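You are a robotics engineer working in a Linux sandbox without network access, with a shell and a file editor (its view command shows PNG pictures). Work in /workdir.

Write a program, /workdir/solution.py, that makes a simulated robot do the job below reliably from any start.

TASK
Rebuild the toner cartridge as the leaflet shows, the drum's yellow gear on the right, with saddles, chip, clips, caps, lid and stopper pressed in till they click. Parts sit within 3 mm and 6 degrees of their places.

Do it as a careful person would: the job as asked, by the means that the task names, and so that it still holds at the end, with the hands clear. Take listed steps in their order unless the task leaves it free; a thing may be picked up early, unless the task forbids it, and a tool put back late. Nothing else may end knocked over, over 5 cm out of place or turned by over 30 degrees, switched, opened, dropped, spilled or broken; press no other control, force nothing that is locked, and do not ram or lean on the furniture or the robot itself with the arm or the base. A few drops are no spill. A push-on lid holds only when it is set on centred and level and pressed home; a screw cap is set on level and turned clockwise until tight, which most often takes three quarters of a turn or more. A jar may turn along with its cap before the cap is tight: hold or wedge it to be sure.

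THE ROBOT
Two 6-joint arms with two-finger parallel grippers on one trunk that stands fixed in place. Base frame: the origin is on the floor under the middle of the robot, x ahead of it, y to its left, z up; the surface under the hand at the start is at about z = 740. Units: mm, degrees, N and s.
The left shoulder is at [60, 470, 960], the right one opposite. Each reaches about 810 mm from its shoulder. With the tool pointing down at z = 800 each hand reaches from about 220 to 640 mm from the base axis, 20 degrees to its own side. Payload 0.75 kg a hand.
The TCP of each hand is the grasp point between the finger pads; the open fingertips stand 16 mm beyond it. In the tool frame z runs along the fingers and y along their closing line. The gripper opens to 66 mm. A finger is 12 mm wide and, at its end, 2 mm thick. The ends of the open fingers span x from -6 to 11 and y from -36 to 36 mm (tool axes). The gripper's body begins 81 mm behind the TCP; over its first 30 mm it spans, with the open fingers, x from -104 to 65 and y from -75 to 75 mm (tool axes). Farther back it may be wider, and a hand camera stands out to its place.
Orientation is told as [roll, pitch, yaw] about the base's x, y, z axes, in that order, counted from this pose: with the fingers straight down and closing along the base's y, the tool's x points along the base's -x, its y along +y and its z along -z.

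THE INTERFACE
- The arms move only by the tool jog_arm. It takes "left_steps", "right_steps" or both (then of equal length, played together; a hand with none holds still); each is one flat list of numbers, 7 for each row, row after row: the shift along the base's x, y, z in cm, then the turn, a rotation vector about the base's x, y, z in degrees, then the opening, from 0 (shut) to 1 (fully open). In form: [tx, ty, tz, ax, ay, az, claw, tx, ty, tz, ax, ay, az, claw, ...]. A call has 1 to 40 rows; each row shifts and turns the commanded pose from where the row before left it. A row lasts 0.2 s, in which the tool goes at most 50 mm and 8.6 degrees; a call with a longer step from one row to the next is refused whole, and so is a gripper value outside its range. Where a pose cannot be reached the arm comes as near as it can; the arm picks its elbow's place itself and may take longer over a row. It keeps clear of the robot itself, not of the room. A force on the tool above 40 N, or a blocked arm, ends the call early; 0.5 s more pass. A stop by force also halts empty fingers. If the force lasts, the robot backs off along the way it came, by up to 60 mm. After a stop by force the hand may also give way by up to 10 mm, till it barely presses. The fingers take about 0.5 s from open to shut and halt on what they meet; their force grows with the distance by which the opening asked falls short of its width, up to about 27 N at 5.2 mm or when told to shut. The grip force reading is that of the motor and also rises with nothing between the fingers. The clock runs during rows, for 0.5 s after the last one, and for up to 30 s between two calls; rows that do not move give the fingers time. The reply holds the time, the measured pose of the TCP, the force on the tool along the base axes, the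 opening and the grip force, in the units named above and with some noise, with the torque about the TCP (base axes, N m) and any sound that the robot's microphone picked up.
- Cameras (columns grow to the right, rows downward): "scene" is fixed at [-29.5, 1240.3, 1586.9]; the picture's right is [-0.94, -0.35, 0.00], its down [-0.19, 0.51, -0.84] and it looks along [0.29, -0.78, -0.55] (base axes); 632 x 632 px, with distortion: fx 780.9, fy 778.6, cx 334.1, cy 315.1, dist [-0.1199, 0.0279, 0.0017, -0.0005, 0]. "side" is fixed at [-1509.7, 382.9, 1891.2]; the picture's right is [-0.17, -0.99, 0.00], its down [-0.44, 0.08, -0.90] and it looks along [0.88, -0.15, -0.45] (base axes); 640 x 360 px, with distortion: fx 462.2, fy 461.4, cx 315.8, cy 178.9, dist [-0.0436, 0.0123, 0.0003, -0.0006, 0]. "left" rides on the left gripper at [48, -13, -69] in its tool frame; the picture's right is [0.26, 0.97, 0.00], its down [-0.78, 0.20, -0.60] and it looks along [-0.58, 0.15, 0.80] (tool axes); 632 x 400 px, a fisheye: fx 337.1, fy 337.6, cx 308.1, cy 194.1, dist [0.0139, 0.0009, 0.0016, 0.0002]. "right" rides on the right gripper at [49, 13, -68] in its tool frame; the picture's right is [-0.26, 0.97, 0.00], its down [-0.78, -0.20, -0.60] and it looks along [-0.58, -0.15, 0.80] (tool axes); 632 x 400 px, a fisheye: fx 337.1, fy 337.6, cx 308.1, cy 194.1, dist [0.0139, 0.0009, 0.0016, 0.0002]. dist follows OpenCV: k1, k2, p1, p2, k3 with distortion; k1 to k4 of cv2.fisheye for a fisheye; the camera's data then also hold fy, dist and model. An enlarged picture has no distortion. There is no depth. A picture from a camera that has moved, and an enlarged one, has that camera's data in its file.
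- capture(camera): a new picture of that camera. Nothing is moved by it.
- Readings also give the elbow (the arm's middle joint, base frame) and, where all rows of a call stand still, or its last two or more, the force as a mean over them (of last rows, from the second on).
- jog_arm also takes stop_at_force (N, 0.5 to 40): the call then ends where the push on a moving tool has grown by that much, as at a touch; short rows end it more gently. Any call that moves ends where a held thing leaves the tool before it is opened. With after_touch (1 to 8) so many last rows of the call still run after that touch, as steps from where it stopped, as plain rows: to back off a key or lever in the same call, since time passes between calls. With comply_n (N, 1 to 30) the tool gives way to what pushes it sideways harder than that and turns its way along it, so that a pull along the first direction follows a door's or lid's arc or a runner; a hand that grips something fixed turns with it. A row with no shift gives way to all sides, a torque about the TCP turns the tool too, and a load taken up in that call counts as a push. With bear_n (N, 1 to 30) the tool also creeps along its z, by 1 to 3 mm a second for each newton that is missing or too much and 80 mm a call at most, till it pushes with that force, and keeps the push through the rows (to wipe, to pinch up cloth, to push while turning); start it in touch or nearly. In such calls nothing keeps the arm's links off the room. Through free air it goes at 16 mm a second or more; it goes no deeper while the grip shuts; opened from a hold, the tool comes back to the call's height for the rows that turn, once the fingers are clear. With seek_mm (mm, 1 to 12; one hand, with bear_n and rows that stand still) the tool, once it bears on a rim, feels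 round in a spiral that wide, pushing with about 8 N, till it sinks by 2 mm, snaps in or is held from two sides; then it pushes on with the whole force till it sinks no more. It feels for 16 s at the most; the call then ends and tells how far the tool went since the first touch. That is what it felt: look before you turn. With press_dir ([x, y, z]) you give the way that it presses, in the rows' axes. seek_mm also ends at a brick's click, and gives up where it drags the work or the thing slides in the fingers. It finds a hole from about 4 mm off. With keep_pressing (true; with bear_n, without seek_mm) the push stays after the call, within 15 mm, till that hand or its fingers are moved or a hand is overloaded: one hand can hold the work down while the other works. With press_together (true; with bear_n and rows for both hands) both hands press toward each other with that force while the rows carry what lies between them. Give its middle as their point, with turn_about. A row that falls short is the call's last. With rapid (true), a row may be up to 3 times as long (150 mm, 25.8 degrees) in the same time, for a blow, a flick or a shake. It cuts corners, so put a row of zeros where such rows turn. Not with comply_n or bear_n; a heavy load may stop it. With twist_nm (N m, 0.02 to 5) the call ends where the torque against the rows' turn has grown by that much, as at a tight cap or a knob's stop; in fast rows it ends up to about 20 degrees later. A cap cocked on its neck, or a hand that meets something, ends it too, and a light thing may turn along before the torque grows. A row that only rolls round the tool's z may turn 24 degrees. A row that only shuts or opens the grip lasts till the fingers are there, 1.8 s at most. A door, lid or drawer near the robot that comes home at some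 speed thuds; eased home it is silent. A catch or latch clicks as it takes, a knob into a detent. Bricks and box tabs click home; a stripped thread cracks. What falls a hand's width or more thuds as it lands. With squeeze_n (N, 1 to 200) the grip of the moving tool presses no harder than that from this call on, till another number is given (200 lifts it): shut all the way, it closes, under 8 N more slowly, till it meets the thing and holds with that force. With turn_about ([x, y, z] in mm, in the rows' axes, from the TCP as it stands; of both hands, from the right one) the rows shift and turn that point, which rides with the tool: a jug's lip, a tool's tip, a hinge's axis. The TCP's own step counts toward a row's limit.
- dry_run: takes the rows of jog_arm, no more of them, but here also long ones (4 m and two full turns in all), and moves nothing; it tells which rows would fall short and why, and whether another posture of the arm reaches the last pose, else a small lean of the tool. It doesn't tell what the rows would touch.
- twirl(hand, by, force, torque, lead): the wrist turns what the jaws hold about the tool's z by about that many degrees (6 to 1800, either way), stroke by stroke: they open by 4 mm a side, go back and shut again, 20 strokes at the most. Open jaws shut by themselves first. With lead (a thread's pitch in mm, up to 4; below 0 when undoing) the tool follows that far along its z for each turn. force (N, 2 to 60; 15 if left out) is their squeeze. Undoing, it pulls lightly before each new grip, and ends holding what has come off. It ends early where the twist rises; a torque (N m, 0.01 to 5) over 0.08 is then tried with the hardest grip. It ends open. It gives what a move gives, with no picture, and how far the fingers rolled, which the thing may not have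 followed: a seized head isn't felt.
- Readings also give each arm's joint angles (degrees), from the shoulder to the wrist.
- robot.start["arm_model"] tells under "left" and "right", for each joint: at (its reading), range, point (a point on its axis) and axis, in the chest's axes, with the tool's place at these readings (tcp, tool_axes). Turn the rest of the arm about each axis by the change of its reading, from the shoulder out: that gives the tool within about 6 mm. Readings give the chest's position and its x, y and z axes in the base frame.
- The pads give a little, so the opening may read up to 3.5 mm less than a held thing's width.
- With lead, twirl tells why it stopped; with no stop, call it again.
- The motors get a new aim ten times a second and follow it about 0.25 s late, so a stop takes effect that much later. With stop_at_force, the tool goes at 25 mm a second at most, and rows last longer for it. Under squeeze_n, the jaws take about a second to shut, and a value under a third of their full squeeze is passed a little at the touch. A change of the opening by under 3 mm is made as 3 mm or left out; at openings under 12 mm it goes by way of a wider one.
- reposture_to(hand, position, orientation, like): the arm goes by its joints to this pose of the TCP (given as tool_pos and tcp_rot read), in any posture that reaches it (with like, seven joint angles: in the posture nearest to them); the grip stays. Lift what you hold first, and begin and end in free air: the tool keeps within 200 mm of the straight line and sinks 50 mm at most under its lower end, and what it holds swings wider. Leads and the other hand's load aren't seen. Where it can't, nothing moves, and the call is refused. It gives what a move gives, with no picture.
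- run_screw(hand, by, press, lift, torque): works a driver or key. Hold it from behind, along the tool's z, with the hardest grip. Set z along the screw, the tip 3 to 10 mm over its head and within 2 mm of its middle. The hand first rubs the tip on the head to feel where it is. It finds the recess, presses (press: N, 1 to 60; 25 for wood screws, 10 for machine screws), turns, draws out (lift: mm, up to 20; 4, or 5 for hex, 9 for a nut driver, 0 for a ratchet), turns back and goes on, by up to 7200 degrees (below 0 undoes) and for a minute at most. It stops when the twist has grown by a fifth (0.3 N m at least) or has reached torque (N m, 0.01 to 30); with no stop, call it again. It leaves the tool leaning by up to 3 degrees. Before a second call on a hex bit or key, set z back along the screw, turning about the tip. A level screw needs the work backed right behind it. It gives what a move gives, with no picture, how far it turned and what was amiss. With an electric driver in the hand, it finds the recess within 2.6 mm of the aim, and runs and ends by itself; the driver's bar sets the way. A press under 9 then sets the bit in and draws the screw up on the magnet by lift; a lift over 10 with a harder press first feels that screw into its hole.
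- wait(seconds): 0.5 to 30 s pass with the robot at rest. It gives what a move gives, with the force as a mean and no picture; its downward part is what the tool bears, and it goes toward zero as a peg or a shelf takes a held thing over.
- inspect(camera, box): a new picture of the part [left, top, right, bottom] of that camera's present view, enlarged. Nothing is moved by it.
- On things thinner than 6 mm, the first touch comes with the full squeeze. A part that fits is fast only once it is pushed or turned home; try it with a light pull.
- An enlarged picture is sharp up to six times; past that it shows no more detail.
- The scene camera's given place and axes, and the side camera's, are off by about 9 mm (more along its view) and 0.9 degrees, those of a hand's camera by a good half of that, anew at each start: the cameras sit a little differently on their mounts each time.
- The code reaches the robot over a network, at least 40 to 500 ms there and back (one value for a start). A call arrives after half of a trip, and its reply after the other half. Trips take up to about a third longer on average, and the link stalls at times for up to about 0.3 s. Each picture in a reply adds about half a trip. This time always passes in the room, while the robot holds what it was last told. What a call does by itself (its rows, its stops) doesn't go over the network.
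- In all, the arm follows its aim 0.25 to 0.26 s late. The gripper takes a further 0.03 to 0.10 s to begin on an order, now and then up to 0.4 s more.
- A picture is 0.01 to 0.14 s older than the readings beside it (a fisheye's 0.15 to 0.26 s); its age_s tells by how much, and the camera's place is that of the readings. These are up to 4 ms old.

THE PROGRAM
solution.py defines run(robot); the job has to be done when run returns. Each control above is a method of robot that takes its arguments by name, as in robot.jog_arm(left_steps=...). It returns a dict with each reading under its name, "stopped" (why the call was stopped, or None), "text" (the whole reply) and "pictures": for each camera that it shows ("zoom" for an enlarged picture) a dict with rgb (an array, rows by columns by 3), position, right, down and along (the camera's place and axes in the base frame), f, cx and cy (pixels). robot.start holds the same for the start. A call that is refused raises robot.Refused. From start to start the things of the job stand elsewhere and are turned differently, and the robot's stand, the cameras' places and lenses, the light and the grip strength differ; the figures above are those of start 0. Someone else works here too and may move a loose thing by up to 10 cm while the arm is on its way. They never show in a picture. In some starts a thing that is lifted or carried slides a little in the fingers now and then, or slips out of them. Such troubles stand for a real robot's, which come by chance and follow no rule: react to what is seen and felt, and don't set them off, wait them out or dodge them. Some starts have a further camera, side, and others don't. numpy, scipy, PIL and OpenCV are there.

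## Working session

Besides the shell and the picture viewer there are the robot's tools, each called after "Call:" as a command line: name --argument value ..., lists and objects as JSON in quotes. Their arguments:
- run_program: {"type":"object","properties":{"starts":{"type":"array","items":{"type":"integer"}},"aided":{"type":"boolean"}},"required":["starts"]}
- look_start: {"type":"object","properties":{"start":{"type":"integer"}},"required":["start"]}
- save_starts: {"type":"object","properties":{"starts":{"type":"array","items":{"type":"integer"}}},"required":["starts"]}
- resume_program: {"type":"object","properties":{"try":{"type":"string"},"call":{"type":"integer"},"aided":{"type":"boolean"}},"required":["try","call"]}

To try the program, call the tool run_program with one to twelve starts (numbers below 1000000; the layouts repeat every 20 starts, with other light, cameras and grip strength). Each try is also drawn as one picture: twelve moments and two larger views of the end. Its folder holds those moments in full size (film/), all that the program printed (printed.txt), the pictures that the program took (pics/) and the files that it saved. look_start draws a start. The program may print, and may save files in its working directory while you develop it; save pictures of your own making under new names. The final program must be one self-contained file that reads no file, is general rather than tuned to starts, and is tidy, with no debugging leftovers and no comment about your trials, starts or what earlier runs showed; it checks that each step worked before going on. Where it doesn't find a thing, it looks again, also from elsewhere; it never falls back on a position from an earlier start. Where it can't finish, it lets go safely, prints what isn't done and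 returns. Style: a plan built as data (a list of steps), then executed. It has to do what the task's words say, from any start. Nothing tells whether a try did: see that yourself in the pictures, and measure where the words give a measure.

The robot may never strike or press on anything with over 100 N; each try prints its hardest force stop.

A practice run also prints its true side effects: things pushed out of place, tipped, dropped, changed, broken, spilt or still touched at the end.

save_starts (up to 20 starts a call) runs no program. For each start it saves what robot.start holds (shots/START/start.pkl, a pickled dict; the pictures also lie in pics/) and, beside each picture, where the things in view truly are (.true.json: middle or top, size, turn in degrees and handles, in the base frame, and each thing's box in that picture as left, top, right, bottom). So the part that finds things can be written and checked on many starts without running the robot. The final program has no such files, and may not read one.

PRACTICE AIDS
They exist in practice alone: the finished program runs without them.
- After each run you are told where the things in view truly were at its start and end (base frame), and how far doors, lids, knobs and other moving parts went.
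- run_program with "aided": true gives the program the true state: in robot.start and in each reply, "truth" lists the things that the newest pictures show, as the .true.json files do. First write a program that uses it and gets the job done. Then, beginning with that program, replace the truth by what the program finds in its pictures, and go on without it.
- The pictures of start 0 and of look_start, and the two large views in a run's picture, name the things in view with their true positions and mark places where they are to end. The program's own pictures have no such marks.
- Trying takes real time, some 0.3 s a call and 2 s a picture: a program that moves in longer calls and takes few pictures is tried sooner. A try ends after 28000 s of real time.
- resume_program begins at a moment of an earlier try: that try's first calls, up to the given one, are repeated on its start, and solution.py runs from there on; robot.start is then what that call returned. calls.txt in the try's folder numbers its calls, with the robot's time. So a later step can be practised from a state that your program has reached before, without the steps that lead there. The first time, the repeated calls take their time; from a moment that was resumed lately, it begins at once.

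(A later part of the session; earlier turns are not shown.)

```bash
cd /workdir; cat dev/src/60_rig.py dev/src/70_senses.py
```

```text
# ---------------------------------------------------------------- moving about and looking

FURNITURE = [Body(Solid([piece], 200), np.eye(4)) for piece in (
    box(150, 1000, -1000, 1000, 600, TABLE), box(-400, 175, -700, 700, 600, 840), box(765, 1000, -1000, 1000, 600, 1000))]
UNKNOWN = Body(Solid([prism(1, -400, 400, [(560, TABLE), (800, TABLE), (800, 990), (620, 990)])], 200), np.eye(4))
DOWN = turn(Y * 180)


class Rig:
    """Both arms among the things on the table."""

    def __init__(self, robot, parts):
        self.robot = robot
        self.arms = [Arm(robot, 'left'), Arm(robot, 'right')]
        self.shell, self.parts = Part('shell'), parts
        self.rack, self.background, self.edge = Part('rack'), [UNKNOWN], None

    def other(self, arm):
        return self.arms[arm is self.arms[0]]

    def things(self, but=()):
        """The bodies of all that has been found, held things too."""
        for arm in self.arms:
            if arm.held:
                arm.held.pose = arm.tool @ inv(arm.grasp)
        return [p.body for p in [self.shell, self.rack, *self.parts] if p.pose is not None and p not in but]

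    def obstacles(self, but=()):
        return FURNITURE + self.background + self.things(but)

    def clear(self, arm, path, margin):
        """Whether the arm, with what it holds, keeps that far from everything along a path of joint angles."""
        other = self.other(arm)
        around = self.obstacles([arm.held]) + [b._replace(margin=b.margin + 25) for b in other.bodies(other.angles, other.gap)]
        for q in path:
            movers = arm.bodies(q, arm.gap)
            if arm.held:
                load = Body(arm.held.solid, arm.forward(q) @ inv(arm.grasp))
                if touches([load], movers[3:]):
                    return False
                movers.append(load)
            if touches(movers, around, margin):
                return False
        return True

    def route(self, arm, goal):
        """A path of joint angles through free air to a tool pose, or None."""
        start, end = arm.angles, arm.solve(goal)
        for rise, fall in ((0, 0), (6, 6), (0, 12), (12, 0), (12, 12), (22, 22), (35, 35)):
            stops = [start, *([start - np.eye(6)[1] * rise] if rise else []), *([end - np.eye(6)[1] * fall] if fall else []), end]
            legs = list(zip(stops, stops[1:]))
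            checks = [q for a, b in legs for q in arm.sweep(a, b, 18)]
            away = [q for q in checks if np.abs(q - start).max() > 2.5]
            if min(q[1] for q in stops) > LOWEST[1] - 5 and self.clear(arm, away[::4] + away, 7):
                return [q for a, b in legs for q in arm.sweep(a, b, 20 if arm.held else 32)]

    def travel(self, arm, goal):
        path = self.route(arm, goal)
        if path is None and not self.parked(self.other(arm)):
            self.park(self.other(arm))
            path = self.route(arm, goal)
        if path is None:
            raise Trouble('there is no free way for the %s arm' % arm.hand)
        self.drive(arm, path)

    def drive(self, arm, path):
        stopped = arm.follow(path)
        if stopped:
            raise Trouble('the %s arm was stopped: %s' % (arm.hand, stopped))

    def parking(self, arm):
        return shift(300, -450 * arm.side, 960) @ DOWN

    def parked(self, arm):
        return np.linalg.norm(step_between(arm.tool, self.parking(arm))) < 40

    def park(self, arm):
        if not self.parked(arm):
            path = self.route(arm, self.parking(arm))
            self.drive(arm, path or arm.sweep(arm.angles, arm.angles - np.eye(6)[1] * 15) + arm.sweep(
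                arm.angles - np.eye(6)[1] * 15, arm.solve(self.parking(arm))))

    def screens(self, arm, tool, but):
        """What may stand in the view of an arm's camera."""
        other = self.other(arm)
        others = [b._replace(margin=b.margin + 3) for b in other.bodies(other.angles, other.gap)]
        return fingers(tool, arm.gap, 1.5) + others + [b._replace(margin=0.7) for b in self.things(but)]

    def shoot(self, arm, points=None, but=()):
        """A picture from an arm's camera, enlarged to take in the points if there are any; but: what is looked at."""
        camera = arm.tool @ arm.mount
        if points is None:
            picture = self.robot.capture(camera=arm.hand)['pictures'][arm.hand]
        else:
            size = np.array(arm.lens['rgb'].shape[1::-1])
            uv = np.clip(pixels(arm.lens, apply(inv(camera), points)), 0, size)
            least = max(105, 60 * arm.lens['f'] / np.linalg.norm(np.mean(points, 0) - camera[:3, 3]))
            half = np.minimum(max(np.ptp(uv, axis=0).max(), least), size) / 2
            middle = np.clip((uv.min(0) + uv.max(0)) / 2, half, size - half)
            frame = [int(v) for v in (*(middle - half), *(middle + half))]
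            picture = self.robot.inspect(camera=arm.hand, box=frame)['pictures']['zoom']
        return Shot(picture, camera, self.screens(arm, arm.tool, but))

    def viewpoints(self, arm, target, distances, leans):
        """Tool poses within reach whose camera has the target in front of it, with their strain."""
        ray = apply(arm.mount @ turn(X * 11), Z) - arm.mount[:3, 3]
        spins = about(Z, 20) @ turn(X * 180) @ upright(ray) @ shift(-arm.mount[:3, 3])
        poses = np.concatenate([shift(target) @ turn(Z * side) @ turn(Y * lean) @ shift(Z * distance) @ spins
                                for distance in distances for lean in leans for side in range(0, 360, 30 if lean else 360)])
        strain = arm.strain(poses)
        return poses[strain < np.inf], strain[strain < np.inf]

    def share_seen(self, arm, tool, points, but):
        view = View(arm.lens, tool @ arm.mount, self.screens(arm, tool, but))
        return view.sees(points).mean()

    def face(self, arms, points, distances, leans, but=(), dislike=None, enough=0.95):
        """Bring one of the arms to where its camera sees the points; returns that arm."""
        target, options = points.mean(0), []
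        for arm in arms:
            poses, cost = self.viewpoints(arm, target, distances, leans)
            cost += np.abs(arm.solve(poses) - arm.angles) @ [1, 1, 1, 1, 1, 0.5] / 400
            cost += dislike(arm, poses) if dislike else 0
            options += [(c, arm, pose) for c, pose in zip(cost, poses)]
        options.sort(key=lambda option: option[0])
        for need in (enough, 0.75 * enough, 0.4 * enough):
            for _, arm, pose in options[:400]:
                if self.share_seen(arm, pose, points, but) >= need and self.clear(arm, [arm.solve(pose)], 25):
                    self.travel(arm, pose)
                    return arm
        raise Trouble('no camera can be brought to see [%d, %d, %d]' % tuple(target))
# ---------------------------------------------------------------- calibrating and finding

def grid_over(middle, half_x, half_y):
    return middle + np.array([(x * half_x, y * half_y, 0) for x in (-1, 0, 1) for y in (-1, 0, 1)])


def bounds(solid, pose, margin=0.0):
    return apply(pose, list(product(*zip(solid.low - margin, solid.high + margin))))


class Senses(Rig):
    """The rig, able to learn its own errors and to find the things."""

    def measure_mount(self, arm):
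        """Find where the camera truly sits on the hand, from the look of the fingers."""
        edges = FingerEdges(arm.gap)
        for attempt in range(4):
            tool = arm.tool
            shot = self.shoot(arm, apply(tool, edges.rows[::8, :3]))
            shot.screens = []
            ray = unit(apply(tool, edges.middle) - shot.eye)
            guesses = slide(edges, [shift(ray * d) @ tool for d in range(-15, 16, 3)], shot, 16, ray)
            seen, found = max((fit(edges, pose, [shot], (9, 9, 9, 0.4, 0.4, 0.4), 2.5, tool) for pose in guesses[:3]),
                              key=lambda result: result[1])
            LOG('mount', arm.hand, found, (inv(seen) @ shot.camera)[:3, 3] - arm.mount[:3, 3])
            if found > 0.75:
                arm.mount = inv(seen) @ shot.camera
                return
            self.travel(arm, shift(60, 70 * arm.side, 0) @ tool)
        raise Trouble('the %s camera does not show the fingers' % arm.hand)

    def scan(self, low, high, times):
        """Wide pictures that show each spot of this stretch of the table so many times, as far as they can."""
        def spots(pitch):
            return np.array([(low[0] + (high[0] - low[0]) * u, low[1] + (high[1] - low[1]) * v, TABLE)
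                             for u in spaced(high[0] - low[0], pitch) for v in spaced(high[1] - low[1], pitch)])

        cells, options, shots = spots(30), [], []
        for arm, spot in product(self.arms, spots(130)):
            poses, strain = self.viewpoints(arm, spot, (330,), (0, 20))
            for pose in thinned(poses[strain < 1], 14):
                view = View(arm.lens, pose @ arm.mount, fingers(pose, FULL_GAP, 4))
                options.append((arm, pose, view.sees(cells) & (unit(view.eye - cells)[:, 2] > 0.68)))
        wanted, chosen = np.full(len(cells), times), []
        while options and len(chosen) < 14:
            arm, pose, seen = options.pop(np.argmax([(wanted[seen] ** 2).sum() for _, _, seen in options]))
            if (wanted[seen] ** 2).sum() < max(2, len(cells) / 60):
                break
            if not touches(arm.bodies(arm.solve(pose), FULL_GAP), self.obstacles(), 20):
                wanted = np.maximum(wanted - seen, 0)
                chosen.append((arm, pose))
        for arm in self.arms:
            for pose in sorted((pose for a, pose in chosen if a is arm), key=lambda pose: arm.solve(pose)[5]):
                self.travel(arm, pose)
                shots.append(self.shoot(arm, but=[self.shell, self.rack, *self.parts]))
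            self.park(arm)
        return shots

    def shell_in(self, shot, guesses, doubt):
        """The shell's pose as one shot has it when the camera's own is doubt mm off, and how well it fits."""
        solid = self.shell.solid
        ray = unit(apply(guesses[0], solid.middle) - shot.eye)
        spread = (-1, -0.5, 0, 0.5, 1) if doubt > 6 else (0,)
        guesses = [shift(ray * far * doubt / 2) @ moved_about(pose, apply(pose, solid.middle), np.r_[0, 0, 0, ray * roll * doubt / 7])
                   for pose in guesses for far in spread for roll in spread]
        fits = [fit(solid, pose, [shot], (20, 20, 20, 5, 5, 5), 5) for pose in slide(solid, guesses, shot, doubt + 5, ray)[:4]]
        pose, _ = max(fits, key=lambda result: result[1], default=(guesses[0], 0))
        return fit(solid, pose, [shot], (20, 20, 20, 5, 5, 5), 2.5)

    def calibrate(self):
        """Find the joints' offsets and the shell, from pictures of the shell in many postures."""
        shell, sights = self.shell, []
        for arm in self.arms:
            self.park(arm)
            self.measure_mount(arm)
        mounts = [arm.mount for arm in self.arms]
        shell.pose = sightings(shell.kind, shell.kind.rests[0], self.scan((330, -300), (680, 300), 1), 1)[0][1]
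        for arm in self.arms:
            tried, good = [], 0
            while good < 7 and len(tried) < 14:
                def sameness(arm, poses):
                    gaps = [np.linalg.norm((arm.solve(poses) - q) / (25, 30, 40, 45, 40, 90), axis=1) for q in tried]
                    return sum(4 * np.exp(-gap ** 2 / 3) for gap in gaps) + 0.5 * (not tried) * np.abs(poses[:, 2, 2] + 1)
                self.face([arm], apply(shell.pose, grid_over(Z * 25, 110, 45)), (240, 300), (0, 20, 35, 48) if good else (0, 20),
                          [shell], sameness, 0.75)
                tried.append(arm.angles)
                shot = self.shoot(arm, bounds(shell.solid, shell.pose, 10 if good > 2 else 30), [shell])
                flipped = moved_about(shell.pose, shell.middle, np.r_[0, 0, 0, 0, 0, 180])
                pose, found = max((self.shell_in(shot, [guess], (45, 30, 20, 10)[min(good, 3)])
                                   for guess in [shell.pose, flipped][:1 if len(sights) > 1 else 2]), key=lambda result: result[1])
                LOG('calib', arm.hand, found, arm.angles, step_between(shell.pose, pose))
                if found > 0.5:
                    good += 1
                    sights.append((arm, arm.reading, inv(shot.camera) @ pose))
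                    self.solve_offsets(sights, pose, mounts)
            if good < 5:
                raise Trouble('the %s camera cannot make out the shell' % arm.hand)
            self.park(arm)

    def solve_offsets(self, sights, latest, mounts):
        """The joint offsets, slight turns of the cameras and shell pose that explain the sights best."""
        tip = FingerEdges.middle

        def unpack(x):
            errors = {arm: (e[:6], moved_about(mount, tip, np.r_[0, 0, 0, e[6:]]))
                      for arm, mount, e in zip(self.arms, mounts, x[3:].reshape(2, 9))}
            return shift(x[0], x[1], TABLE) @ turn(Z * x[2]), errors

        def misfit(x):
            pose, errors = unpack(x)
            seen = [step_between(pose, arm.forward(reading + errors[arm][0]) @ errors[arm][1] @ local) for arm, reading, local in sights]
            seen = np.array(seen) / (0.7, 0.7, 0.7, 0.25, 0.25, 0.2)
            LOG.last = seen
            soften = (1 + (seen ** 2).sum(1, keepdims=True) / 12) ** -0.35
            return np.r_[(seen * soften).ravel(), x[3:] / np.tile((0.6, 0.8, 0.8, 2, 2, 3, 0.2, 0.2, 0.2), 2)]

        start = np.r_[latest[:2, 3], heading(latest[:, 0]), np.ravel([np.r_[arm.offset, 0, 0, 0] for arm in self.arms])]
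        self.shell.pose, errors = unpack(least_squares(misfit, start).x)
        for arm in self.arms:
            arm.offset, arm.mount = errors[arm]
        LOG('  solved', [a.offset for a in self.arms], np.sqrt((LOG.last ** 2).mean(0)))

    def survey(self):
        """Find the table's edge, the rack, the parts, and whatever else stands at the back."""
        shots = self.scan((200, -600), (760, 600), 2)
        DUMP('survey', shots)
        view = chart(shots, TABLE)
        steps = [np.median(half, axis=1)[:64] for half in np.split(view['table'][:, 60:-60], 2, 1)]
        self.edge = CORNER[0] + CELL * (2 + max(np.argmax(s[4:] - s[:-4]) for s in steps))
        self.background = [UNKNOWN._replace(pose=shift(self.shell.middle[0] - 480, 0, 0))]
        _, self.rack.pose = sightings(self.rack.kind, self.rack.kind.rests[0], shots, 1)[0]
        self.rack.pose, found = fit(self.rack.solid, self.rack.pose, shots, (8, 8, 0.1, 0.05, 0.05, 4), 10)
        LOG('edge', self.edge, 'rack', self.rack.middle, found)
        for part in sorted(self.parts, key=lambda part: not part.kind.long):
            self.search(part, shots)
        cells = np.c_[np.indices(CELLS).reshape(2, -1).T * CELL + CORNER, np.full(np.prod(CELLS), TABLE + 2)]
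        strange = (view['table'] + view['shade'] < 0.4).ravel()
        for solid, pose, _ in self.things():
            local = apply(inv(pose), cells)
            strange &= ((local < solid.low - 28) | (local > solid.high + 28)).any(1)
        crowded = strange.reshape(CELLS[0] // 8, 8, -1, 8).mean((1, 3)) > 0.6
        corners = [CORNER + 20 * np.array(cell) for cell in np.argwhere(crowded)]
        fronts = {y: min(c[0] for c in corners if c[1] == y and c[0] > 520) for x, y in corners if x > 520 and abs(y) < 480}
        pieces = [prism(1, y, y + 20, [(x - 10, TABLE), (900, TABLE), (900, 990), (x + 40, 990)]) for y, x in fronts.items()]
        self.background = [Body(Solid(pieces, 200), np.eye(4))] if pieces else []
        LOG('background', {int(y): int(x) for y, x in fronts.items()})

    def search(self, part, shots):
        """Look closely at the likeliest places in these shots till the part is found there."""
        kind = part.kind
        part.pose = None
        candidates = [s for rest in kind.rests[:2] for s in sightings(kind, rest, shots, 6)]
        tried = []
        for score, pose in sorted(candidates, key=lambda candidate: -candidate[0]):
            if kind.long:
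                pose, _ = fit(kind.solid, pose, shots, (8, 8, 6, 3, 3, 3) if kind.rolls else (8, 8, 0.1, 0.05, 0.05, 3), 8)
            middle = apply(pose, kind.solid.middle)
            taken = any(solid.depth(apply(inv(at), [middle]))[0] < 4 for solid, at, _ in self.things([self.rack]))
            if score > 0.08 and len(tried) < 3 and not taken and all(np.linalg.norm(middle - t) > 12 for t in tried):
                tried.append(middle)
                part.pose = pose
                LOG('candidate', kind.name, score, middle)
                if self.examine(part):
                    return True
                part.pose = None
        return False

    def examine(self, part):
        """Take a close look at where the part should lie; whether it is there."""
        long = part.kind.long
        arm = self.face(self.arms, bounds(part.solid, part.pose, 2 if long else 12), (260, 320) if long else (170, 210),
                        (0, 15, 30) if long else (20, 32), [part], enough=0.85 if long else 0.99)
        return self.recognise(part, self.shoot(arm, bounds(part.solid, part.pose, 20), [part]), 14)

    def recognise(self, part, shot, reach):
        """Fit the part to a shot: as it lay if that does, else in any other way of lying."""
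        kind, solid = part.kind, part.solid
        turned = [moved_about(part.pose, part.middle, np.r_[0, 0, 0, 0, 0, a]) for a in (0, -3, 3, 180, 177, 183)]
        others = [shift(*part.middle[:2], 0) @ turn(Z * yaw) @ rest for rest in kind.rests for yaw in range(0, 360, 12)
                  if yaw == 0 or len(kind.same) < 3 or abs(rest[2, 2]) < 0.9]
        results = []
        for guesses, keep in ((turned[:3], 1), (turned[3:], 1)) if kind.long else ((turned[:1], 1), (others, 8)):
            for pose in slide(solid, guesses, shot, reach)[:keep]:
                pose, found = fit(solid, pose, [shot], (5, 5, 0.4, 0.15, 0.15, 8), 3 if kind.long else 1.5)
                results.append((found, shot.colour_match(solid, pose), pose))
        found, colour, pose = max(results, key=lambda result: result[0] + 0.6 * result[1], default=(0, 0, None))
        LOG('  recognise', kind.name, found, colour, None if pose is None else (apply(pose, solid.middle), pose[2, :3], round(heading(pose[:, 0]))), np.sort([r[0] for r in results])[::-1])
        DUMP('recognise', (kind.name, shot, part.pose, pose))
        if found > 0.45 and colour > 0.15:
            part.pose = pose
            return True
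        return False
```

```bash
cd /workdir; for s in 22 34 38; do echo == $s; cut -c1-220 runs/021_start$s/log.txt; done
```

```text
== 22
[3] mount left 1.0 [ 1.04 -2.5  -3.29]
[5] mount right 0.96 [3.64 0.47 0.62]
[22] calib left 0.62 [ 46.02  52.91  37.4   17.93  45.72 137.76] [-26.14   9.01   1.63  -1.73   2.67  -5.99]
[22]   solved [array([-0.  ,  0.06, -0.  , -1.39, -0.37, -2.36]), array([0., 0., 0., 0., 0., 0.])] [0.   0.   0.01 0.03 0.09 0.  ]
[25] calib left 0.63 [  45.24   45.48   51.97    2.44   42.07 -137.21] [ 0.26  0.48 -0.12  0.2   0.21  0.1 ]
[25]   solved [array([-0.  ,  0.06,  0.1 , -1.5 , -0.66, -2.26]), array([0., 0., 0., 0., 0., 0.])] [0.13 0.06 0.11 0.23 0.28 0.03]
[28] calib left 0.53 [ 71.04  45.37  76.66 -89.35  51.48 -52.28] [-0.75 -3.58  2.59 -0.62 -0.05 -0.32]
[28]   solved [array([-0.  , -0.05,  0.31, -1.05, -0.68, -2.96]), array([0., 0., 0., 0., 0., 0.])] [0.19 0.3  0.12 0.3  0.38 0.27]
[31] calib left 0.68 [36.17 38.57 88.78 99.9  40.32  7.77] [ 0.82 -0.99  0.52 -0.44 -0.23 -0.12]
[31]   solved [array([ 0.  , -0.25,  0.64, -1.09, -0.75, -2.92]), array([0., 0., 0., 0., 0., 0.])] [0.2  0.33 0.21 0.53 0.42 0.23]
[34] calib left 0.66 [ 66.56  46.93  57.67 -35.98  39.16 136.88] [ 0.19 -0.    0.6  -0.09  0.15 -0.21]
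[34]   solved [array([-0.  , -0.2 ,  0.58, -1.09, -0.73, -2.96]), array([0., 0., 0., 0., 0., 0.])] [0.21 0.31 0.33 0.46 0.47 0.39]
[37] calib left 0.67 [  67.57   56.76   56.91  -75.46   37.41 -150.78] [-0.04  0.29  0.68 -0.04  0.    0.06]
[37]   solved [array([-0.  , -0.19,  0.57, -1.08, -0.74, -2.97]), array([0., 0., 0., 0., 0., 0.])] [0.19 0.29 0.45 0.42 0.44 0.38]
[40] calib left 0.68 [  55.13   32.91   97.23 -129.21   21.33  -13.64] [-0.07 -0.17 -0.34 -0.17 -0.05 -0.05]
[40]   solved [array([-0.  , -0.21,  0.59, -1.07, -0.74, -2.98]), array([0., 0., 0., 0., 0., 0.])] [0.17 0.28 0.45 0.46 0.42 0.37]
[45] calib right 0.53 [30.48 26.62 72.9  18.05 67.7  61.54] [ -2.08 -15.8   -6.42  -3.75  -0.56   4.37]
[45]   solved [array([-0.18, -0.22,  0.61, -1.07, -0.74, -2.98]), array([-0.47, -0.12, -0.17,  2.83, -2.03,  2.81])] [0.15 0.26 0.43 0.45 0.39 0.35]
[48] calib right 0.57 [  51.89   42.83   61.49  -39.66   67.77 -139.38] [ 2.15 -0.07  1.47 -0.21 -0.54 -0.09]
[48]   solved [array([-0.25, -0.22,  0.61, -1.07, -0.74, -2.99]), array([-0.54, -0.1 , -0.12,  3.13, -2.2 ,  2.54])] [0.18 0.25 0.41 0.4  0.4  0.33]
[51] calib right 0.54 [  12.54   20.32   96.18   34.14   42.96 -151.6 ] [ 0.2   0.99  0.88  0.32 -0.07 -0.07]
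[51]   solved [array([-0.28, -0.22,  0.62, -1.07, -0.74, -2.99]), array([-0.51, -0.07, -0.12,  3.05, -2.25,  2.53])] [0.19 0.28 0.4  0.46 0.5  0.34]
[54] calib right 0.66 [ 56.83  12.59 127.04 -92.59  44.74  -5.5 ] [ 0.06 -0.81  0.07  0.02 -0.12 -0.01]
[54]   solved [array([-0.3 , -0.22,  0.62, -1.07, -0.74, -2.99]), array([-0.49, -0.03, -0.17,  3.02, -2.26,  2.56])] [0.17 0.29 0.39 0.44 0.53 0.32]
[57] calib right 0.67 [ 14.64  10.52 125.33 106.49  33.15  43.59] [ 0.44 -0.7   0.6   0.22 -0.06 -0.03]
[57]   solved [array([-0.26, -0.21,  0.6 , -1.07, -0.74, -2.97]), array([-0.48, -0.07, -0.09,  3.  , -2.27,  2.58])] [0.24 0.37 0.41 0.5  0.49 0.32]
[60] calib right 0.69 [ 59.11  25.93  90.1  -41.64  48.33 145.15] [ 0.06 -0.32  0.23  0.02 -0.01 -0.04]
[60]   solved [array([-0.27, -0.21,  0.6 , -1.07, -0.74, -2.98]), array([-0.48, -0.06, -0.1 ,  3.  , -2.28,  2.58])] [0.22 0.36 0.41 0.47 0.48 0.32]
[63] calib right 0.62 [ 70.11  61.17  47.79 -67.71  99.48 -69.99] [ 0.58  0.06 -0.35 -0.14 -0.18 -0.04]
[63]   solved [array([-0.28, -0.21,  0.6 , -1.07, -0.74, -2.98]), array([-0.47, -0.05, -0.12,  3.  , -2.27,  2.57])] [0.27 0.35 0.42 0.47 0.49 0.31]
[103] edge 247.5 rack [516.21 182.45 750.04] 0.42
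[103] candidate charge roller 0.68 [ 464.36 -432.57  747.94]
[105]   recognise charge roller 0.16 0.54 (array([ 469.59, -432.39,  747.93]), array([-0.02, -0.01,  1.  ]), -79) [0.16 0.15]
[105] candidate charge roller 0.67 [ 470.05 -478.52  747.6 ]
[107]   recognise charge roller 0.24 0.42 (array([ 463.53, -462.38,  747.55]), array([-0.  ,  0.02,  1.  ]), -80) [0.24 0.12]
[107] candidate charge roller 0.66 [ 545.63 -128.71  759.51]
[109]   recognise charge roller 0.14 0.95 (array([ 555.31, -131.06,  759.52]), array([-0.01, -0.  ,  1.  ]), 118) [0.14 0.14]
[109] candidate developer roller 0.64 [543.39 187.4  762.36]
[111]   recognise developer roller 0.86 0.64 (array([542.58, 186.02, 762.39]), array([-0.01,  0.04,  1.  ]), -83) [0.86 0.83]
[111] candidate drum 0.68 [636.82 261.45 751.91]
[113]   recognise drum 0.61 0.84 (array([635.05, 262.86, 751.93]), array([-0.01,  0.09,  1.  ]), -58) [0.61 0.5 ]
[113] candidate auger 0.34 [490.91 181.94 764.8 ]
[115]   recognise auger 0.63 0.64 (array([491.16, 178.37, 764.8 ]), array([ 0.  , -0.02,  1.  ]), 97) [0.63 0.63]
[115] candidate lid 0.63 [ 455.1  -464.86  750.59]
[117]   recognise lid 0.65 0.72 (array([ 455.4 , -464.51,  751.31]), array([0., 0., 1.]), -83) [0.65 0.51]
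[117] candidate wiper 0.29 [ 335.87 -382.4   746.05]
[119]   recognise wiper 0.66 0.61 (array([ 336.05, -382.75,  746.01]), array([-0., -0.,  1.]), 87) [0.66 0.6 ]
[119] candidate cover 0.58 [ 686.61 -405.26  744.89]
[121]   recognise cover 0.66 0.79 (array([ 671.63, -412.34,  744.89]), array([-0., -0.,  1.]), 28) [0.66 0.65]
[121] candidate white saddle 0.42 [712.5   5.  747.5]
[121] Traceback (most recent call last):
  File "solution.py", line 1080, in run
    r.calibrate(); r.survey()
                   ~~~~~~~~^^
  File "solution.py", line 994, in survey
    self.search(part, shots)
    ~~~~~~~~~~~^^^^^^^^^^^^^
  File "solution.py", line 1022, in search
    if self.examine(part):
       ~~~~~~~~~~~~^^^^^^
  File "solution.py", line 1030, in examine
    arm = self.face(self.arms, bounds(part.solid, part.pose, 2 if long else 12), (260, 320) if long else (170, 210),
                    (0, 15, 30) if long else (20, 32), [part], enough=0.85 if long else 0.99)
  File "solution.py", line 857, in face
    raise Trouble('no camera can be brought to see [%d, %d, %d]' % tuple(target))
<run_path>.Trouble: no camera can be brought to see [712, 5, 747]

[121] cpu 29.7
== 34
[3] mount left 0.98 [ 4.46  1.06 -2.32]
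[6] mount right 0.99 [-0.42 -2.09 -1.9 ]
[22] calib left 0.67 [ 39.86  31.85  69.64  11.2   45.83 109.26] [-21.94  -9.15  -6.17   0.69   2.28  -0.15]
[22]   solved [array([-0.  ,  0.06, -0.1 , -0.3 , -1.99, -0.98]), array([0., 0., 0., 0., 0., 0.])] [0.   0.   0.05 0.1  0.15 0.  ]
[25] calib left 0.55 [  37.93   35.72   60.55   -3.95   53.42 -145.78] [ 1.96  0.4   0.57  0.06 -0.35  0.03]
[25]   solved [array([ 0.  ,  0.04, -0.04,  0.32, -1.94, -1.86]), array([0., 0., 0., 0., 0., 0.])] [0.15 0.3  0.12 0.05 0.26 0.3 ]
[28] calib left 0.67 [ 70.86  54.6   55.47 -65.37  84.9  -43.24] [-1.58  3.31 -4.14  0.83  0.33  0.41]
[28]   solved [array([-0.  , -0.05,  0.02, -0.17, -1.9 , -0.92]), array([0., 0., 0., 0., 0., 0.])] [0.5  0.12 0.54 0.5  0.72 0.2 ]
[31] calib left 0.73 [ 17.01  30.22 109.05 105.7   53.76   6.87] [ 1.57 -0.29  0.84 -0.16 -0.09  0.29]
[31]   solved [array([-0.  , -0.07,  0.1 , -0.25, -1.96, -0.83]), array([0., 0., 0., 0., 0., 0.])] [0.66 0.19 0.27 0.47 0.83 0.61]
[34] calib left 0.69 [  60.05   26.36  116.52 -116.55   48.02  -21.83] [-1.14  0.63 -1.03  0.14 -0.06 -0.07]
[34]   solved [array([-0.  ,  0.02, -0.06, -0.27, -1.89, -0.78]), array([0., 0., 0., 0., 0., 0.])] [0.76 0.31 0.42 0.42 0.89 0.39]
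[37] calib left 0.66 [ 54.53  23.05 100.56 -51.16  17.81 147.17] [ 1.05  0.8   0.43  0.09 -0.27  0.  ]
[37]   solved [array([-0.  ,  0.03, -0.05, -0.25, -1.92, -0.77]), array([0., 0., 0., 0., 0., 0.])] [0.89 0.36 0.44 0.35 0.96 0.36]
[40] calib left 0.67 [  57.34   23.45  105.37  -91.87   19.87 -152.23] [-0.27  0.11  0.09 -0.13 -0.13  0.  ]
[40]   solved [array([-0.  ,  0.02, -0.04, -0.25, -1.92, -0.79]), array([0., 0., 0., 0., 0., 0.])] [0.83 0.37 0.41 0.37 0.91 0.33]
[45] calib right 0.67 [38.   37.54 61.15 26.76 50.6  91.78] [ 0.15  0.83  4.56 -0.02 -2.7   1.34]
[45]   solved [array([ 0.77,  0.  , -0.01, -0.25, -1.93, -0.8 ]), array([-0.64,  0.1 , -0.08,  0.2 ,  1.15,  2.56])] [0.78 0.36 0.39 0.34 0.86 0.32]
[48] calib right 0.63 [  56.61   39.18   61.29  -37.15   49.62 -148.45] [-1.98  2.49  0.08  0.14 -0.24  0.58]
[48]   solved [array([ 0.84,  0.01, -0.02, -0.25, -1.92, -0.78]), array([-0.79,  0.24, -0.44,  0.31,  1.68,  2.6 ])] [0.74 0.34 0.37 0.32 0.82 0.31]
[51] calib right 0.64 [ 58.74  27.43  90.8  -43.9   23.27 142.4 ] [ 0.97  0.95  0.49 -0.08 -0.26 -0.08]
[51]   solved [array([ 0.89,  0.01, -0.02, -0.25, -1.92, -0.77]), array([-0.84,  0.05, -0.12,  0.37,  1.56,  2.62])] [0.73 0.4  0.36 0.33 0.81 0.35]
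[54] calib right 0.66 [ 23.38  30.49 107.85 110.19  48.76   6.69] [ 0.59 -1.57 -0.76  0.01  0.05  0.03]
[54]   solved [array([ 0.92,  0.02, -0.04, -0.25, -1.92, -0.76]), array([-0.81,  0.04, -0.13,  0.33,  1.65,  2.67])] [0.75 0.42 0.35 0.33 0.8  0.35]
[57] calib right 0.7 [ 64.87  31.08 100.79 -90.51  50.33 -27.66] [ 0.05  0.04  0.21  0.03 -0.19 -0.1 ]
[57]   solved [array([ 0.95,  0.02, -0.03, -0.25, -1.92, -0.77]), array([-0.8 , -0.02, -0.05,  0.35,  1.64,  2.68])] [0.72 0.4  0.36 0.3  0.78 0.34]
[60] calib right 0.69 [  32.97   30.09   79.03   19.25   31.87 -161.84] [-0.03 -0.15  0.03  0.08  0.02 -0.07]
[60]   solved [array([ 0.96,  0.02, -0.03, -0.25, -1.92, -0.77]), array([-0.8 , -0.02, -0.04,  0.34,  1.64,  2.67])] [0.7  0.38 0.34 0.31 0.74 0.34]
[64] calib right 0.72 [ 67.33  57.65  36.54 -43.61  67.27 157.67] [-0.3  -0.32 -0.58 -0.08  0.08 -0.08]
[64]   solved [array([ 0.98,  0.02, -0.03, -0.25, -1.92, -0.77]), array([-0.8 , -0.08,  0.03,  0.33,  1.63,  2.7 ])] [0.66 0.39 0.38 0.29 0.72 0.33]
[104] edge 295.0 rack [574.31 315.25 750.01] 0.36
[104] candidate charge roller 0.79 [497.2  304.52 761.15]
[106]   recognise charge roller 0.97 0.84 (array([497.62, 304.77, 761.09]), array([-0.01,  0.01,  1.  ]), 105) [0.97 0.89]
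[106] candidate developer roller 0.69 [597.75 331.4  763.57]
[108]   recognise developer roller 0.88 0.9 (array([597.93, 331.03, 763.37]), array([0., 0., 1.]), 105) [0.88 0.87]
[108] candidate drum 0.74 [648.52 344.42 767.53]
[110]   recognise drum 0.71 0.89 (array([649.02, 343.72, 767.96]), array([-0.  ,  0.03,  1.  ]), -75) [0.81 0.71]
[110] candidate auger 0.71 [ 421.86 -338.33  744.69]
[112]   recognise auger 0.29 0.02 (array([ 417.69, -337.89,  744.73]), array([ 0.03, -0.  ,  1.  ]), -88) [0.29 0.28]
[112] candidate auger 0.66 [547.69 315.85 758.48]
[114]   recognise auger 0.74 0.82 (array([549.18, 316.78, 758.45]), array([-0.04, -0.  ,  1.  ]), 105) [0.74 0.63]
[114] candidate lid 0.72 [ 504.6  -363.22  750.57]
[116]   recognise lid 0.7 0.88 (array([ 504.22, -363.64,  750.95]), array([ 0., -0.,  1.]), 75) [0.7  0.49]
[116] candidate wiper 0.28 [ 418.15 -331.17  745.99]
[118]   recognise wiper 0.86 0.5 (array([ 420.21, -332.36,  745.91]), array([-0., -0.,  1.]), -88) [0.86 0.29]
[118] candidate cover 0.96 [ 625.17 -355.75  744.87]
[120]   recognise cover 0.96 0.95 (array([ 625.61, -356.65,  745.19]), array([-0.,  0.,  1.]), -98) [0.96 0.95]
[120] candidate white saddle 0.68 [ 705.  -217.5  746. ]
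[120] Traceback (most recent call last):
  File "solution.py", line 1080, in run
    r.calibrate(); r.survey()
                   ~~~~~~~~^^
  File "solution.py", line 994, in survey
    self.search(part, shots)
    ~~~~~~~~~~~^^^^^^^^^^^^^
  File "solution.py", line 1022, in search
    if self.examine(part):
       ~~~~~~~~~~~~^^^^^^
  File "solution.py", line 1030, in examine
    arm = self.face(self.arms, bounds(part.solid, part.pose, 2 if long else 12), (260, 320) if long else (170, 210),
                    (0, 15, 30) if long else (20, 32), [part], enough=0.85 if long else 0.99)
  File "solution.py", line 857, in face
    raise Trouble('no camera can be brought to see [%d, %d, %d]' % tuple(target))
<run_path>.Trouble: no camera can be brought to see [705, -217, 746]

[120] cpu 29.66
== 38
[3] mount left 0.93 [ 6.04  0.45 -4.31]
[5] mount right 0.99 [-2.55 -0.29  1.72]
[19] calib left 0.66 [37.93 37.46 62.37 26.42 49.34 91.42] [ 3.43 17.76 -0.94  2.2  -3.66  0.64]
[19]   solved [array([-0.  , -0.06, -0.01,  2.36,  0.45,  3.06]), array([0., 0., 0., 0., 0., 0.])] [0.   0.   0.01 0.09 0.11 0.  ]
[22] calib left 0.62 [  57.48   38.41   63.69  -38.38   49.5  -146.69] [ -2.8  -11.75   2.64  -1.66  -0.82  -1.54]
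[22]   solved [array([-0.  , -0.16, -0.07,  3.24,  1.83,  1.07]), array([0., 0., 0., 0., 0., 0.])] [0.17 0.39 0.55 0.46 0.55 0.22]
[25] calib left 0.61 [ 59.75  26.62  92.72 -47.91  23.53 147.34] [ 1.39  0.57  0.41 -0.21 -0.07  0.01]
[25]   solved [array([-0.  , -0.24,  0.12,  3.22,  1.7 ,  0.88]), array([0., 0., 0., 0., 0., 0.])] [0.52 0.52 0.42 0.5  0.52 0.18]
[28] calib left 0.72 [ 24.47  30.27 109.67 112.79  48.     4.02] [ 0.4  -0.   -1.33  0.02  0.17 -0.16]
[28]   solved [array([-0.  , -0.26,  0.1 ,  3.24,  1.74,  0.77]), array([0., 0., 0., 0., 0., 0.])] [0.56 0.36 0.67 0.39 0.54 0.32]
[31] calib left 0.72 [  29.9    28.11   89.74   36.76   27.87 -157.41] [-0.93 -0.88  0.23  0.05  0.1  -0.01]
[31]   solved [array([-0.  , -0.19,  0.01,  3.23,  1.73,  0.75]), array([0., 0., 0., 0., 0., 0.])] [0.51 0.43 0.59 0.31 0.58 0.34]
[34] calib left 0.62 [  62.16   28.98  113.67 -124.56   46.33  -34.52] [ 1.19  0.65 -2.01 -0.53 -0.32 -0.31]
[34]   solved [array([-0.  , -0.17, -0.03,  3.2 ,  1.74,  0.72]), array([0., 0., 0., 0., 0., 0.])] [0.79 0.46 1.17 0.9  0.83 0.68]
[37] calib left 0.65 [ 74.65  58.23  52.27 -70.35  82.83 -59.08] [-0.51 -0.85 -0.17  0.01  0.05  0.01]
[37]   solved [array([-0.  , -0.19,  0.  ,  3.21,  1.75,  0.72]), array([0., 0., 0., 0., 0., 0.])] [0.83 0.57 1.   0.85 0.8  0.63]
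[43] calib right 0.72 [41.96 35.12 60.38 13.88 58.94 92.57] [ 3.13 19.92  4.83  5.08  3.34 -3.56]
[43]   solved [array([-0.76, -0.14, -0.07,  3.2 ,  1.76,  0.75]), array([ 1.51,  0.1 ,  0.26, -4.49,  1.06, -2.58])] [0.78 0.5  0.9  0.92 0.87 0.64]
[46] calib right 0.66 [  39.11   34.79   61.28   -4.76   53.09 -144.4 ] [-1.61 -0.28  0.73 -0.29  0.81 -0.03]
[46]   solved [array([-0.93, -0.14, -0.07,  3.2 ,  1.76,  0.74]), array([ 1.6 ,  0.2 ,  0.32, -4.74,  0.58, -2.58])] [0.76 0.47 0.91 0.93 0.8  0.59]
[49] calib right 0.61 [ 70.18  35.42  97.78 -97.47  55.15 -83.42] [-3.46  1.1  -3.49 -0.04  0.33  0.67]
[49]   solved [array([-0.89, -0.13, -0.09,  3.2 ,  1.76,  0.78]), array([ 1.51,  0.37, -0.18, -4.59,  1.13, -2.72])] [0.74 0.49 0.9  0.93 0.97 0.64]
[52] calib right 0.72 [ 17.58  29.01 105.76  93.32  55.42  -0.66] [ 0.23 -0.13 -0.62  0.53  0.25  0.13]
[52]   solved [array([-0.9 , -0.11, -0.11,  3.2 ,  1.76,  0.81]), array([ 1.51,  0.36, -0.19, -4.6 ,  1.13, -2.79])] [0.74 0.46 0.9  1.09 0.92 0.67]
[55] calib right 0.69 [ 57.58  22.92 100.41 -54.4   19.42 152.96] [0.35 0.52 0.87 0.11 0.09 0.07]
[55]   solved [array([-0.89, -0.11, -0.12,  3.2 ,  1.76,  0.82]), array([ 1.5 ,  0.37, -0.17, -4.59,  1.14, -2.8 ])] [0.71 0.46 0.89 1.04 0.93 0.65]
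[58] calib right 0.68 [ 70.83  59.48  40.15 -57.12  93.55 -34.35] [ 0.07  1.29 -0.02 -0.09  0.33  0.05]
[58]   solved [array([-0.95, -0.12, -0.11,  3.2 ,  1.76,  0.8 ]), array([ 1.49,  0.45, -0.3 , -4.59,  1.17, -2.81])] [0.64 0.6  0.83 1.01 0.92 0.63]
[61] calib right 0.7 [ 65.    50.21  46.41 -34.61  66.56 135.17] [-0.14 -2.73 -0.42 -0.58  0.27 -0.33]
[61]   solved [array([-0.92, -0.12, -0.1 ,  3.2 ,  1.76,  0.8 ]), array([ 1.5 ,  0.39, -0.2 , -4.59,  1.12, -2.78])] [0.6  1.04 0.82 1.17 0.92 0.71]
[101] edge 287.5 rack [479.37 308.97 750.03] 0.48
[101] candidate charge roller 0.86 [408.34 280.14 762.85]
[103]   recognise charge roller 0.95 0.92 (array([407.  , 282.31, 762.8 ]), array([-0.01, -0.01,  1.  ]), -68) [0.95 0.88]
[103] candidate developer roller 0.68 [505.36 318.08 763.87]
[105]   recognise developer roller 0.84 0.9 (array([504.27, 319.13, 763.83]), array([-0.01, -0.  ,  1.  ]), -68) [0.84 0.81]
[105] candidate drum 0.65 [580.73 406.4  756.41]
[107]   recognise drum 0.76 0.88 (array([580.29, 406.02, 756.36]), array([-0.04,  0.03,  1.  ]), 92) [0.76 0.63]
[107] candidate auger 0.68 [456.45 299.2  764.45]
[109]   recognise auger 0.68 0.87 (array([456.62, 298.4 , 764.24]), array([ 0., -0.,  1.]), 112) [0.68 0.66]
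[109] candidate lid 0.78 [ 501.24 -319.02  750.46]
[111]   recognise lid 0.8 0.89 (array([ 500.26, -318.55,  750.57]), array([-0., -0.,  1.]), -89) [0.8  0.54]
[111] candidate wiper 0.47 [ 417.28 -353.56  745.99]
[113]   recognise wiper 0.72 0.48 (array([ 415.64, -352.8 ,  745.75]), array([-0., -0.,  1.]), -105) [0.72 0.32]
[113] candidate cover 0.96 [ 621.94 -326.6   744.77]
[115]   recognise cover 0.97 0.99 (array([ 622.09, -326.73,  744.4 ]), array([-0.,  0.,  1.]), 83) [0.97 0.97]
[115] candidate white saddle 0.77 [ 385. -455.  746.]
[117]   recognise white saddle 0.48 0.7 (array([ 387.21, -456.22,  747.5 ]), array([ 0., -0., -1.]), -15) [0.48 0.48 0.42 0.34 0.34 0.31 0.28 0.26 0.17]
[117] candidate blue saddle 0.85 [465.  125.  747.5]
[119]   recognise blue saddle 0.97 0.93 (array([464.09, 124.19, 745.87]), array([1., 0., 0.]), -146) [0.97 0.97 0.97 0.42 0.42 0.37 0.33 0.23 0.2 ]
[119] candidate chip 0.79 [440.   -82.5  744.07]
[121]   recognise chip 0.78 0.93 (array([438.13, -82.62, 743.79]), array([ 0., -1.,  0.]), -127) [0.78 0.78 0.78 0.69 0.69 0.68 0.45 0.44 0.24]
[121] candidate stopper 0.97 [ 322.5  -195.    750.45]
[123]   recognise stopper 0.89 1.0 (array([ 319.79, -191.91,  750.85]), array([-0.,  0.,  1.]), -1) [0.89 0.44 0.38 0.38 0.37 0.36 0.36 0.35 0.33]
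[123] candidate cap 0.82 [355.    72.5  750.45]
[125]   recognise cap 0.55 0.8 (array([352.65,  76.11, 745.94]), array([ 1., -0.,  0.]), -1) [0.55 0.46 0.41 0.41 0.31 0.3  0.28 0.27 0.25]
[125] candidate cap 0.78 [377.5   0.  746. ]
[127]   recognise cap 0.58 0.49 (array([378.62,   4.54, 750.22]), array([0., 0., 1.]), -75) [0.58 0.45 0.35 0.32 0.29 0.29 0.19 0.17 0.16]
[127] candidate clip 0.76 [ 330.  -105.   746.5]
[129]   recognise clip 0.92 0.95 (array([ 328.28, -101.9 ,  746.67]), array([0., 0., 1.]), 108) [0.92 0.92 0.86 0.39 0.29 0.28 0.25 0.23 0.21]
[129] candidate clip 0.72 [ 427.5 -137.5  746.5]
[131]   recognise clip 0.93 0.99 (array([ 426.58, -135.81,  746.67]), array([-0.,  0.,  1.]), 1) [0.93 0.92 0.89 0.36 0.36 0.32 0.28 0.27 0.21]
[131] background {50: 690, 70: 690, -90: 710, -70: 710, -50: 710, -30: 710, -10: 710, 10: 710, 30: 710, -210: 730, -190: 730, -170: 730, -150: 730, -130: 730, -110: 730, -330: 750, -310: 750, -290: 750, -270: 750, -250: 
[131] missing []
[136] time_s: 557.7
left_tool_pos: [502.9, 18.1, 771.0]
left_tcp_rot: [-4.5, 33.2, 93.0]
left_contact_force: [0.6, 0.4, -0.2]
left_mean force: [0.66, -0.31, -0.06]
left_ft_torque: [-0.04, 0.05, -0.13]
left_finger_gap: 2.6
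left_grip_force: 33.3
left_joint angles: [39.2, 55.4, 0.0, 63.2, 33.7, 39.4, 111.3]
left_elbow: [278.1, 293.1, 1080.8]
right_tool_pos: [302.5, -440.3, 963.9]
right_tcp_rot: [4.6, -1.8, -6.1]
right_contact_force: [0.1, 0.4, 0.3]
right_mean force: [-0.79, 0.02, 0.72]
right_ft_torque: [-0.02, 0.04, -0.04]
right_finger_gap: 66.0
right_grip_force: 0.1
right_joint angles: [3.5, -20.3, 0.0, 129.6, 4.5, 68.2, 8.0]
right_elbow: [12.0, -473.0, 1261.9]
left joints allow a turn about the tool's z of: [280.0, -60.0]
chest position: [-0.2, -0.1, 960.0]
chest axes: [[1.0, 0.0, 0.0], [0.0, 1.0, 0.0], [0.0, 0.0, 1.0]]
head pan, tilt: [-0.2, 61.1]
[137] time_s: 562.5
left_tool_pos: [443.8, 19.5, 771.1]
left_tcp_rot: [-4.5, 34.1, 92.9]
left_contact_force: [4.9, -3.5, -0.4]
left_ft_torque: [0.32, 0.11, 0.02]
left_finger_gap: 2.6
left_grip_force: 33.2
left_joint angles: [43.2, 47.1, 0.0, 80.9, 42.0, 29.7, 104.4]
left_elbow: [249.9, 292.0, 1121.0]
right_tool_pos: [302.4, -440.4, 963.7]
right_tcp_rot: [4.6, -1.8, -6.1]
right_contact_force: [-1.4, -0.2, 0.9]
right_ft_torque: [0.03, 0.03, 0.01]
right_finger_gap: 66.0
right_grip_force: 0.0
right_joint angles: [3.5, -20.2, 0.0, 129.6, 4.5, 68.2, 8.0]
right_elbow: [12.0, -473.0, 1261.9]
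left joints allow a turn about the tool's z of: [280.0, -70.0]
chest position: [-0.2, -0.1, 960.0]
chest axes: [[1.0, 0.0, 0.0], [0.0, 1.0, 0.0], [0.0, 0.0, 1.0]]
head pan, tilt: [-0.2, 61.1]
[139] cpu 40.23
```

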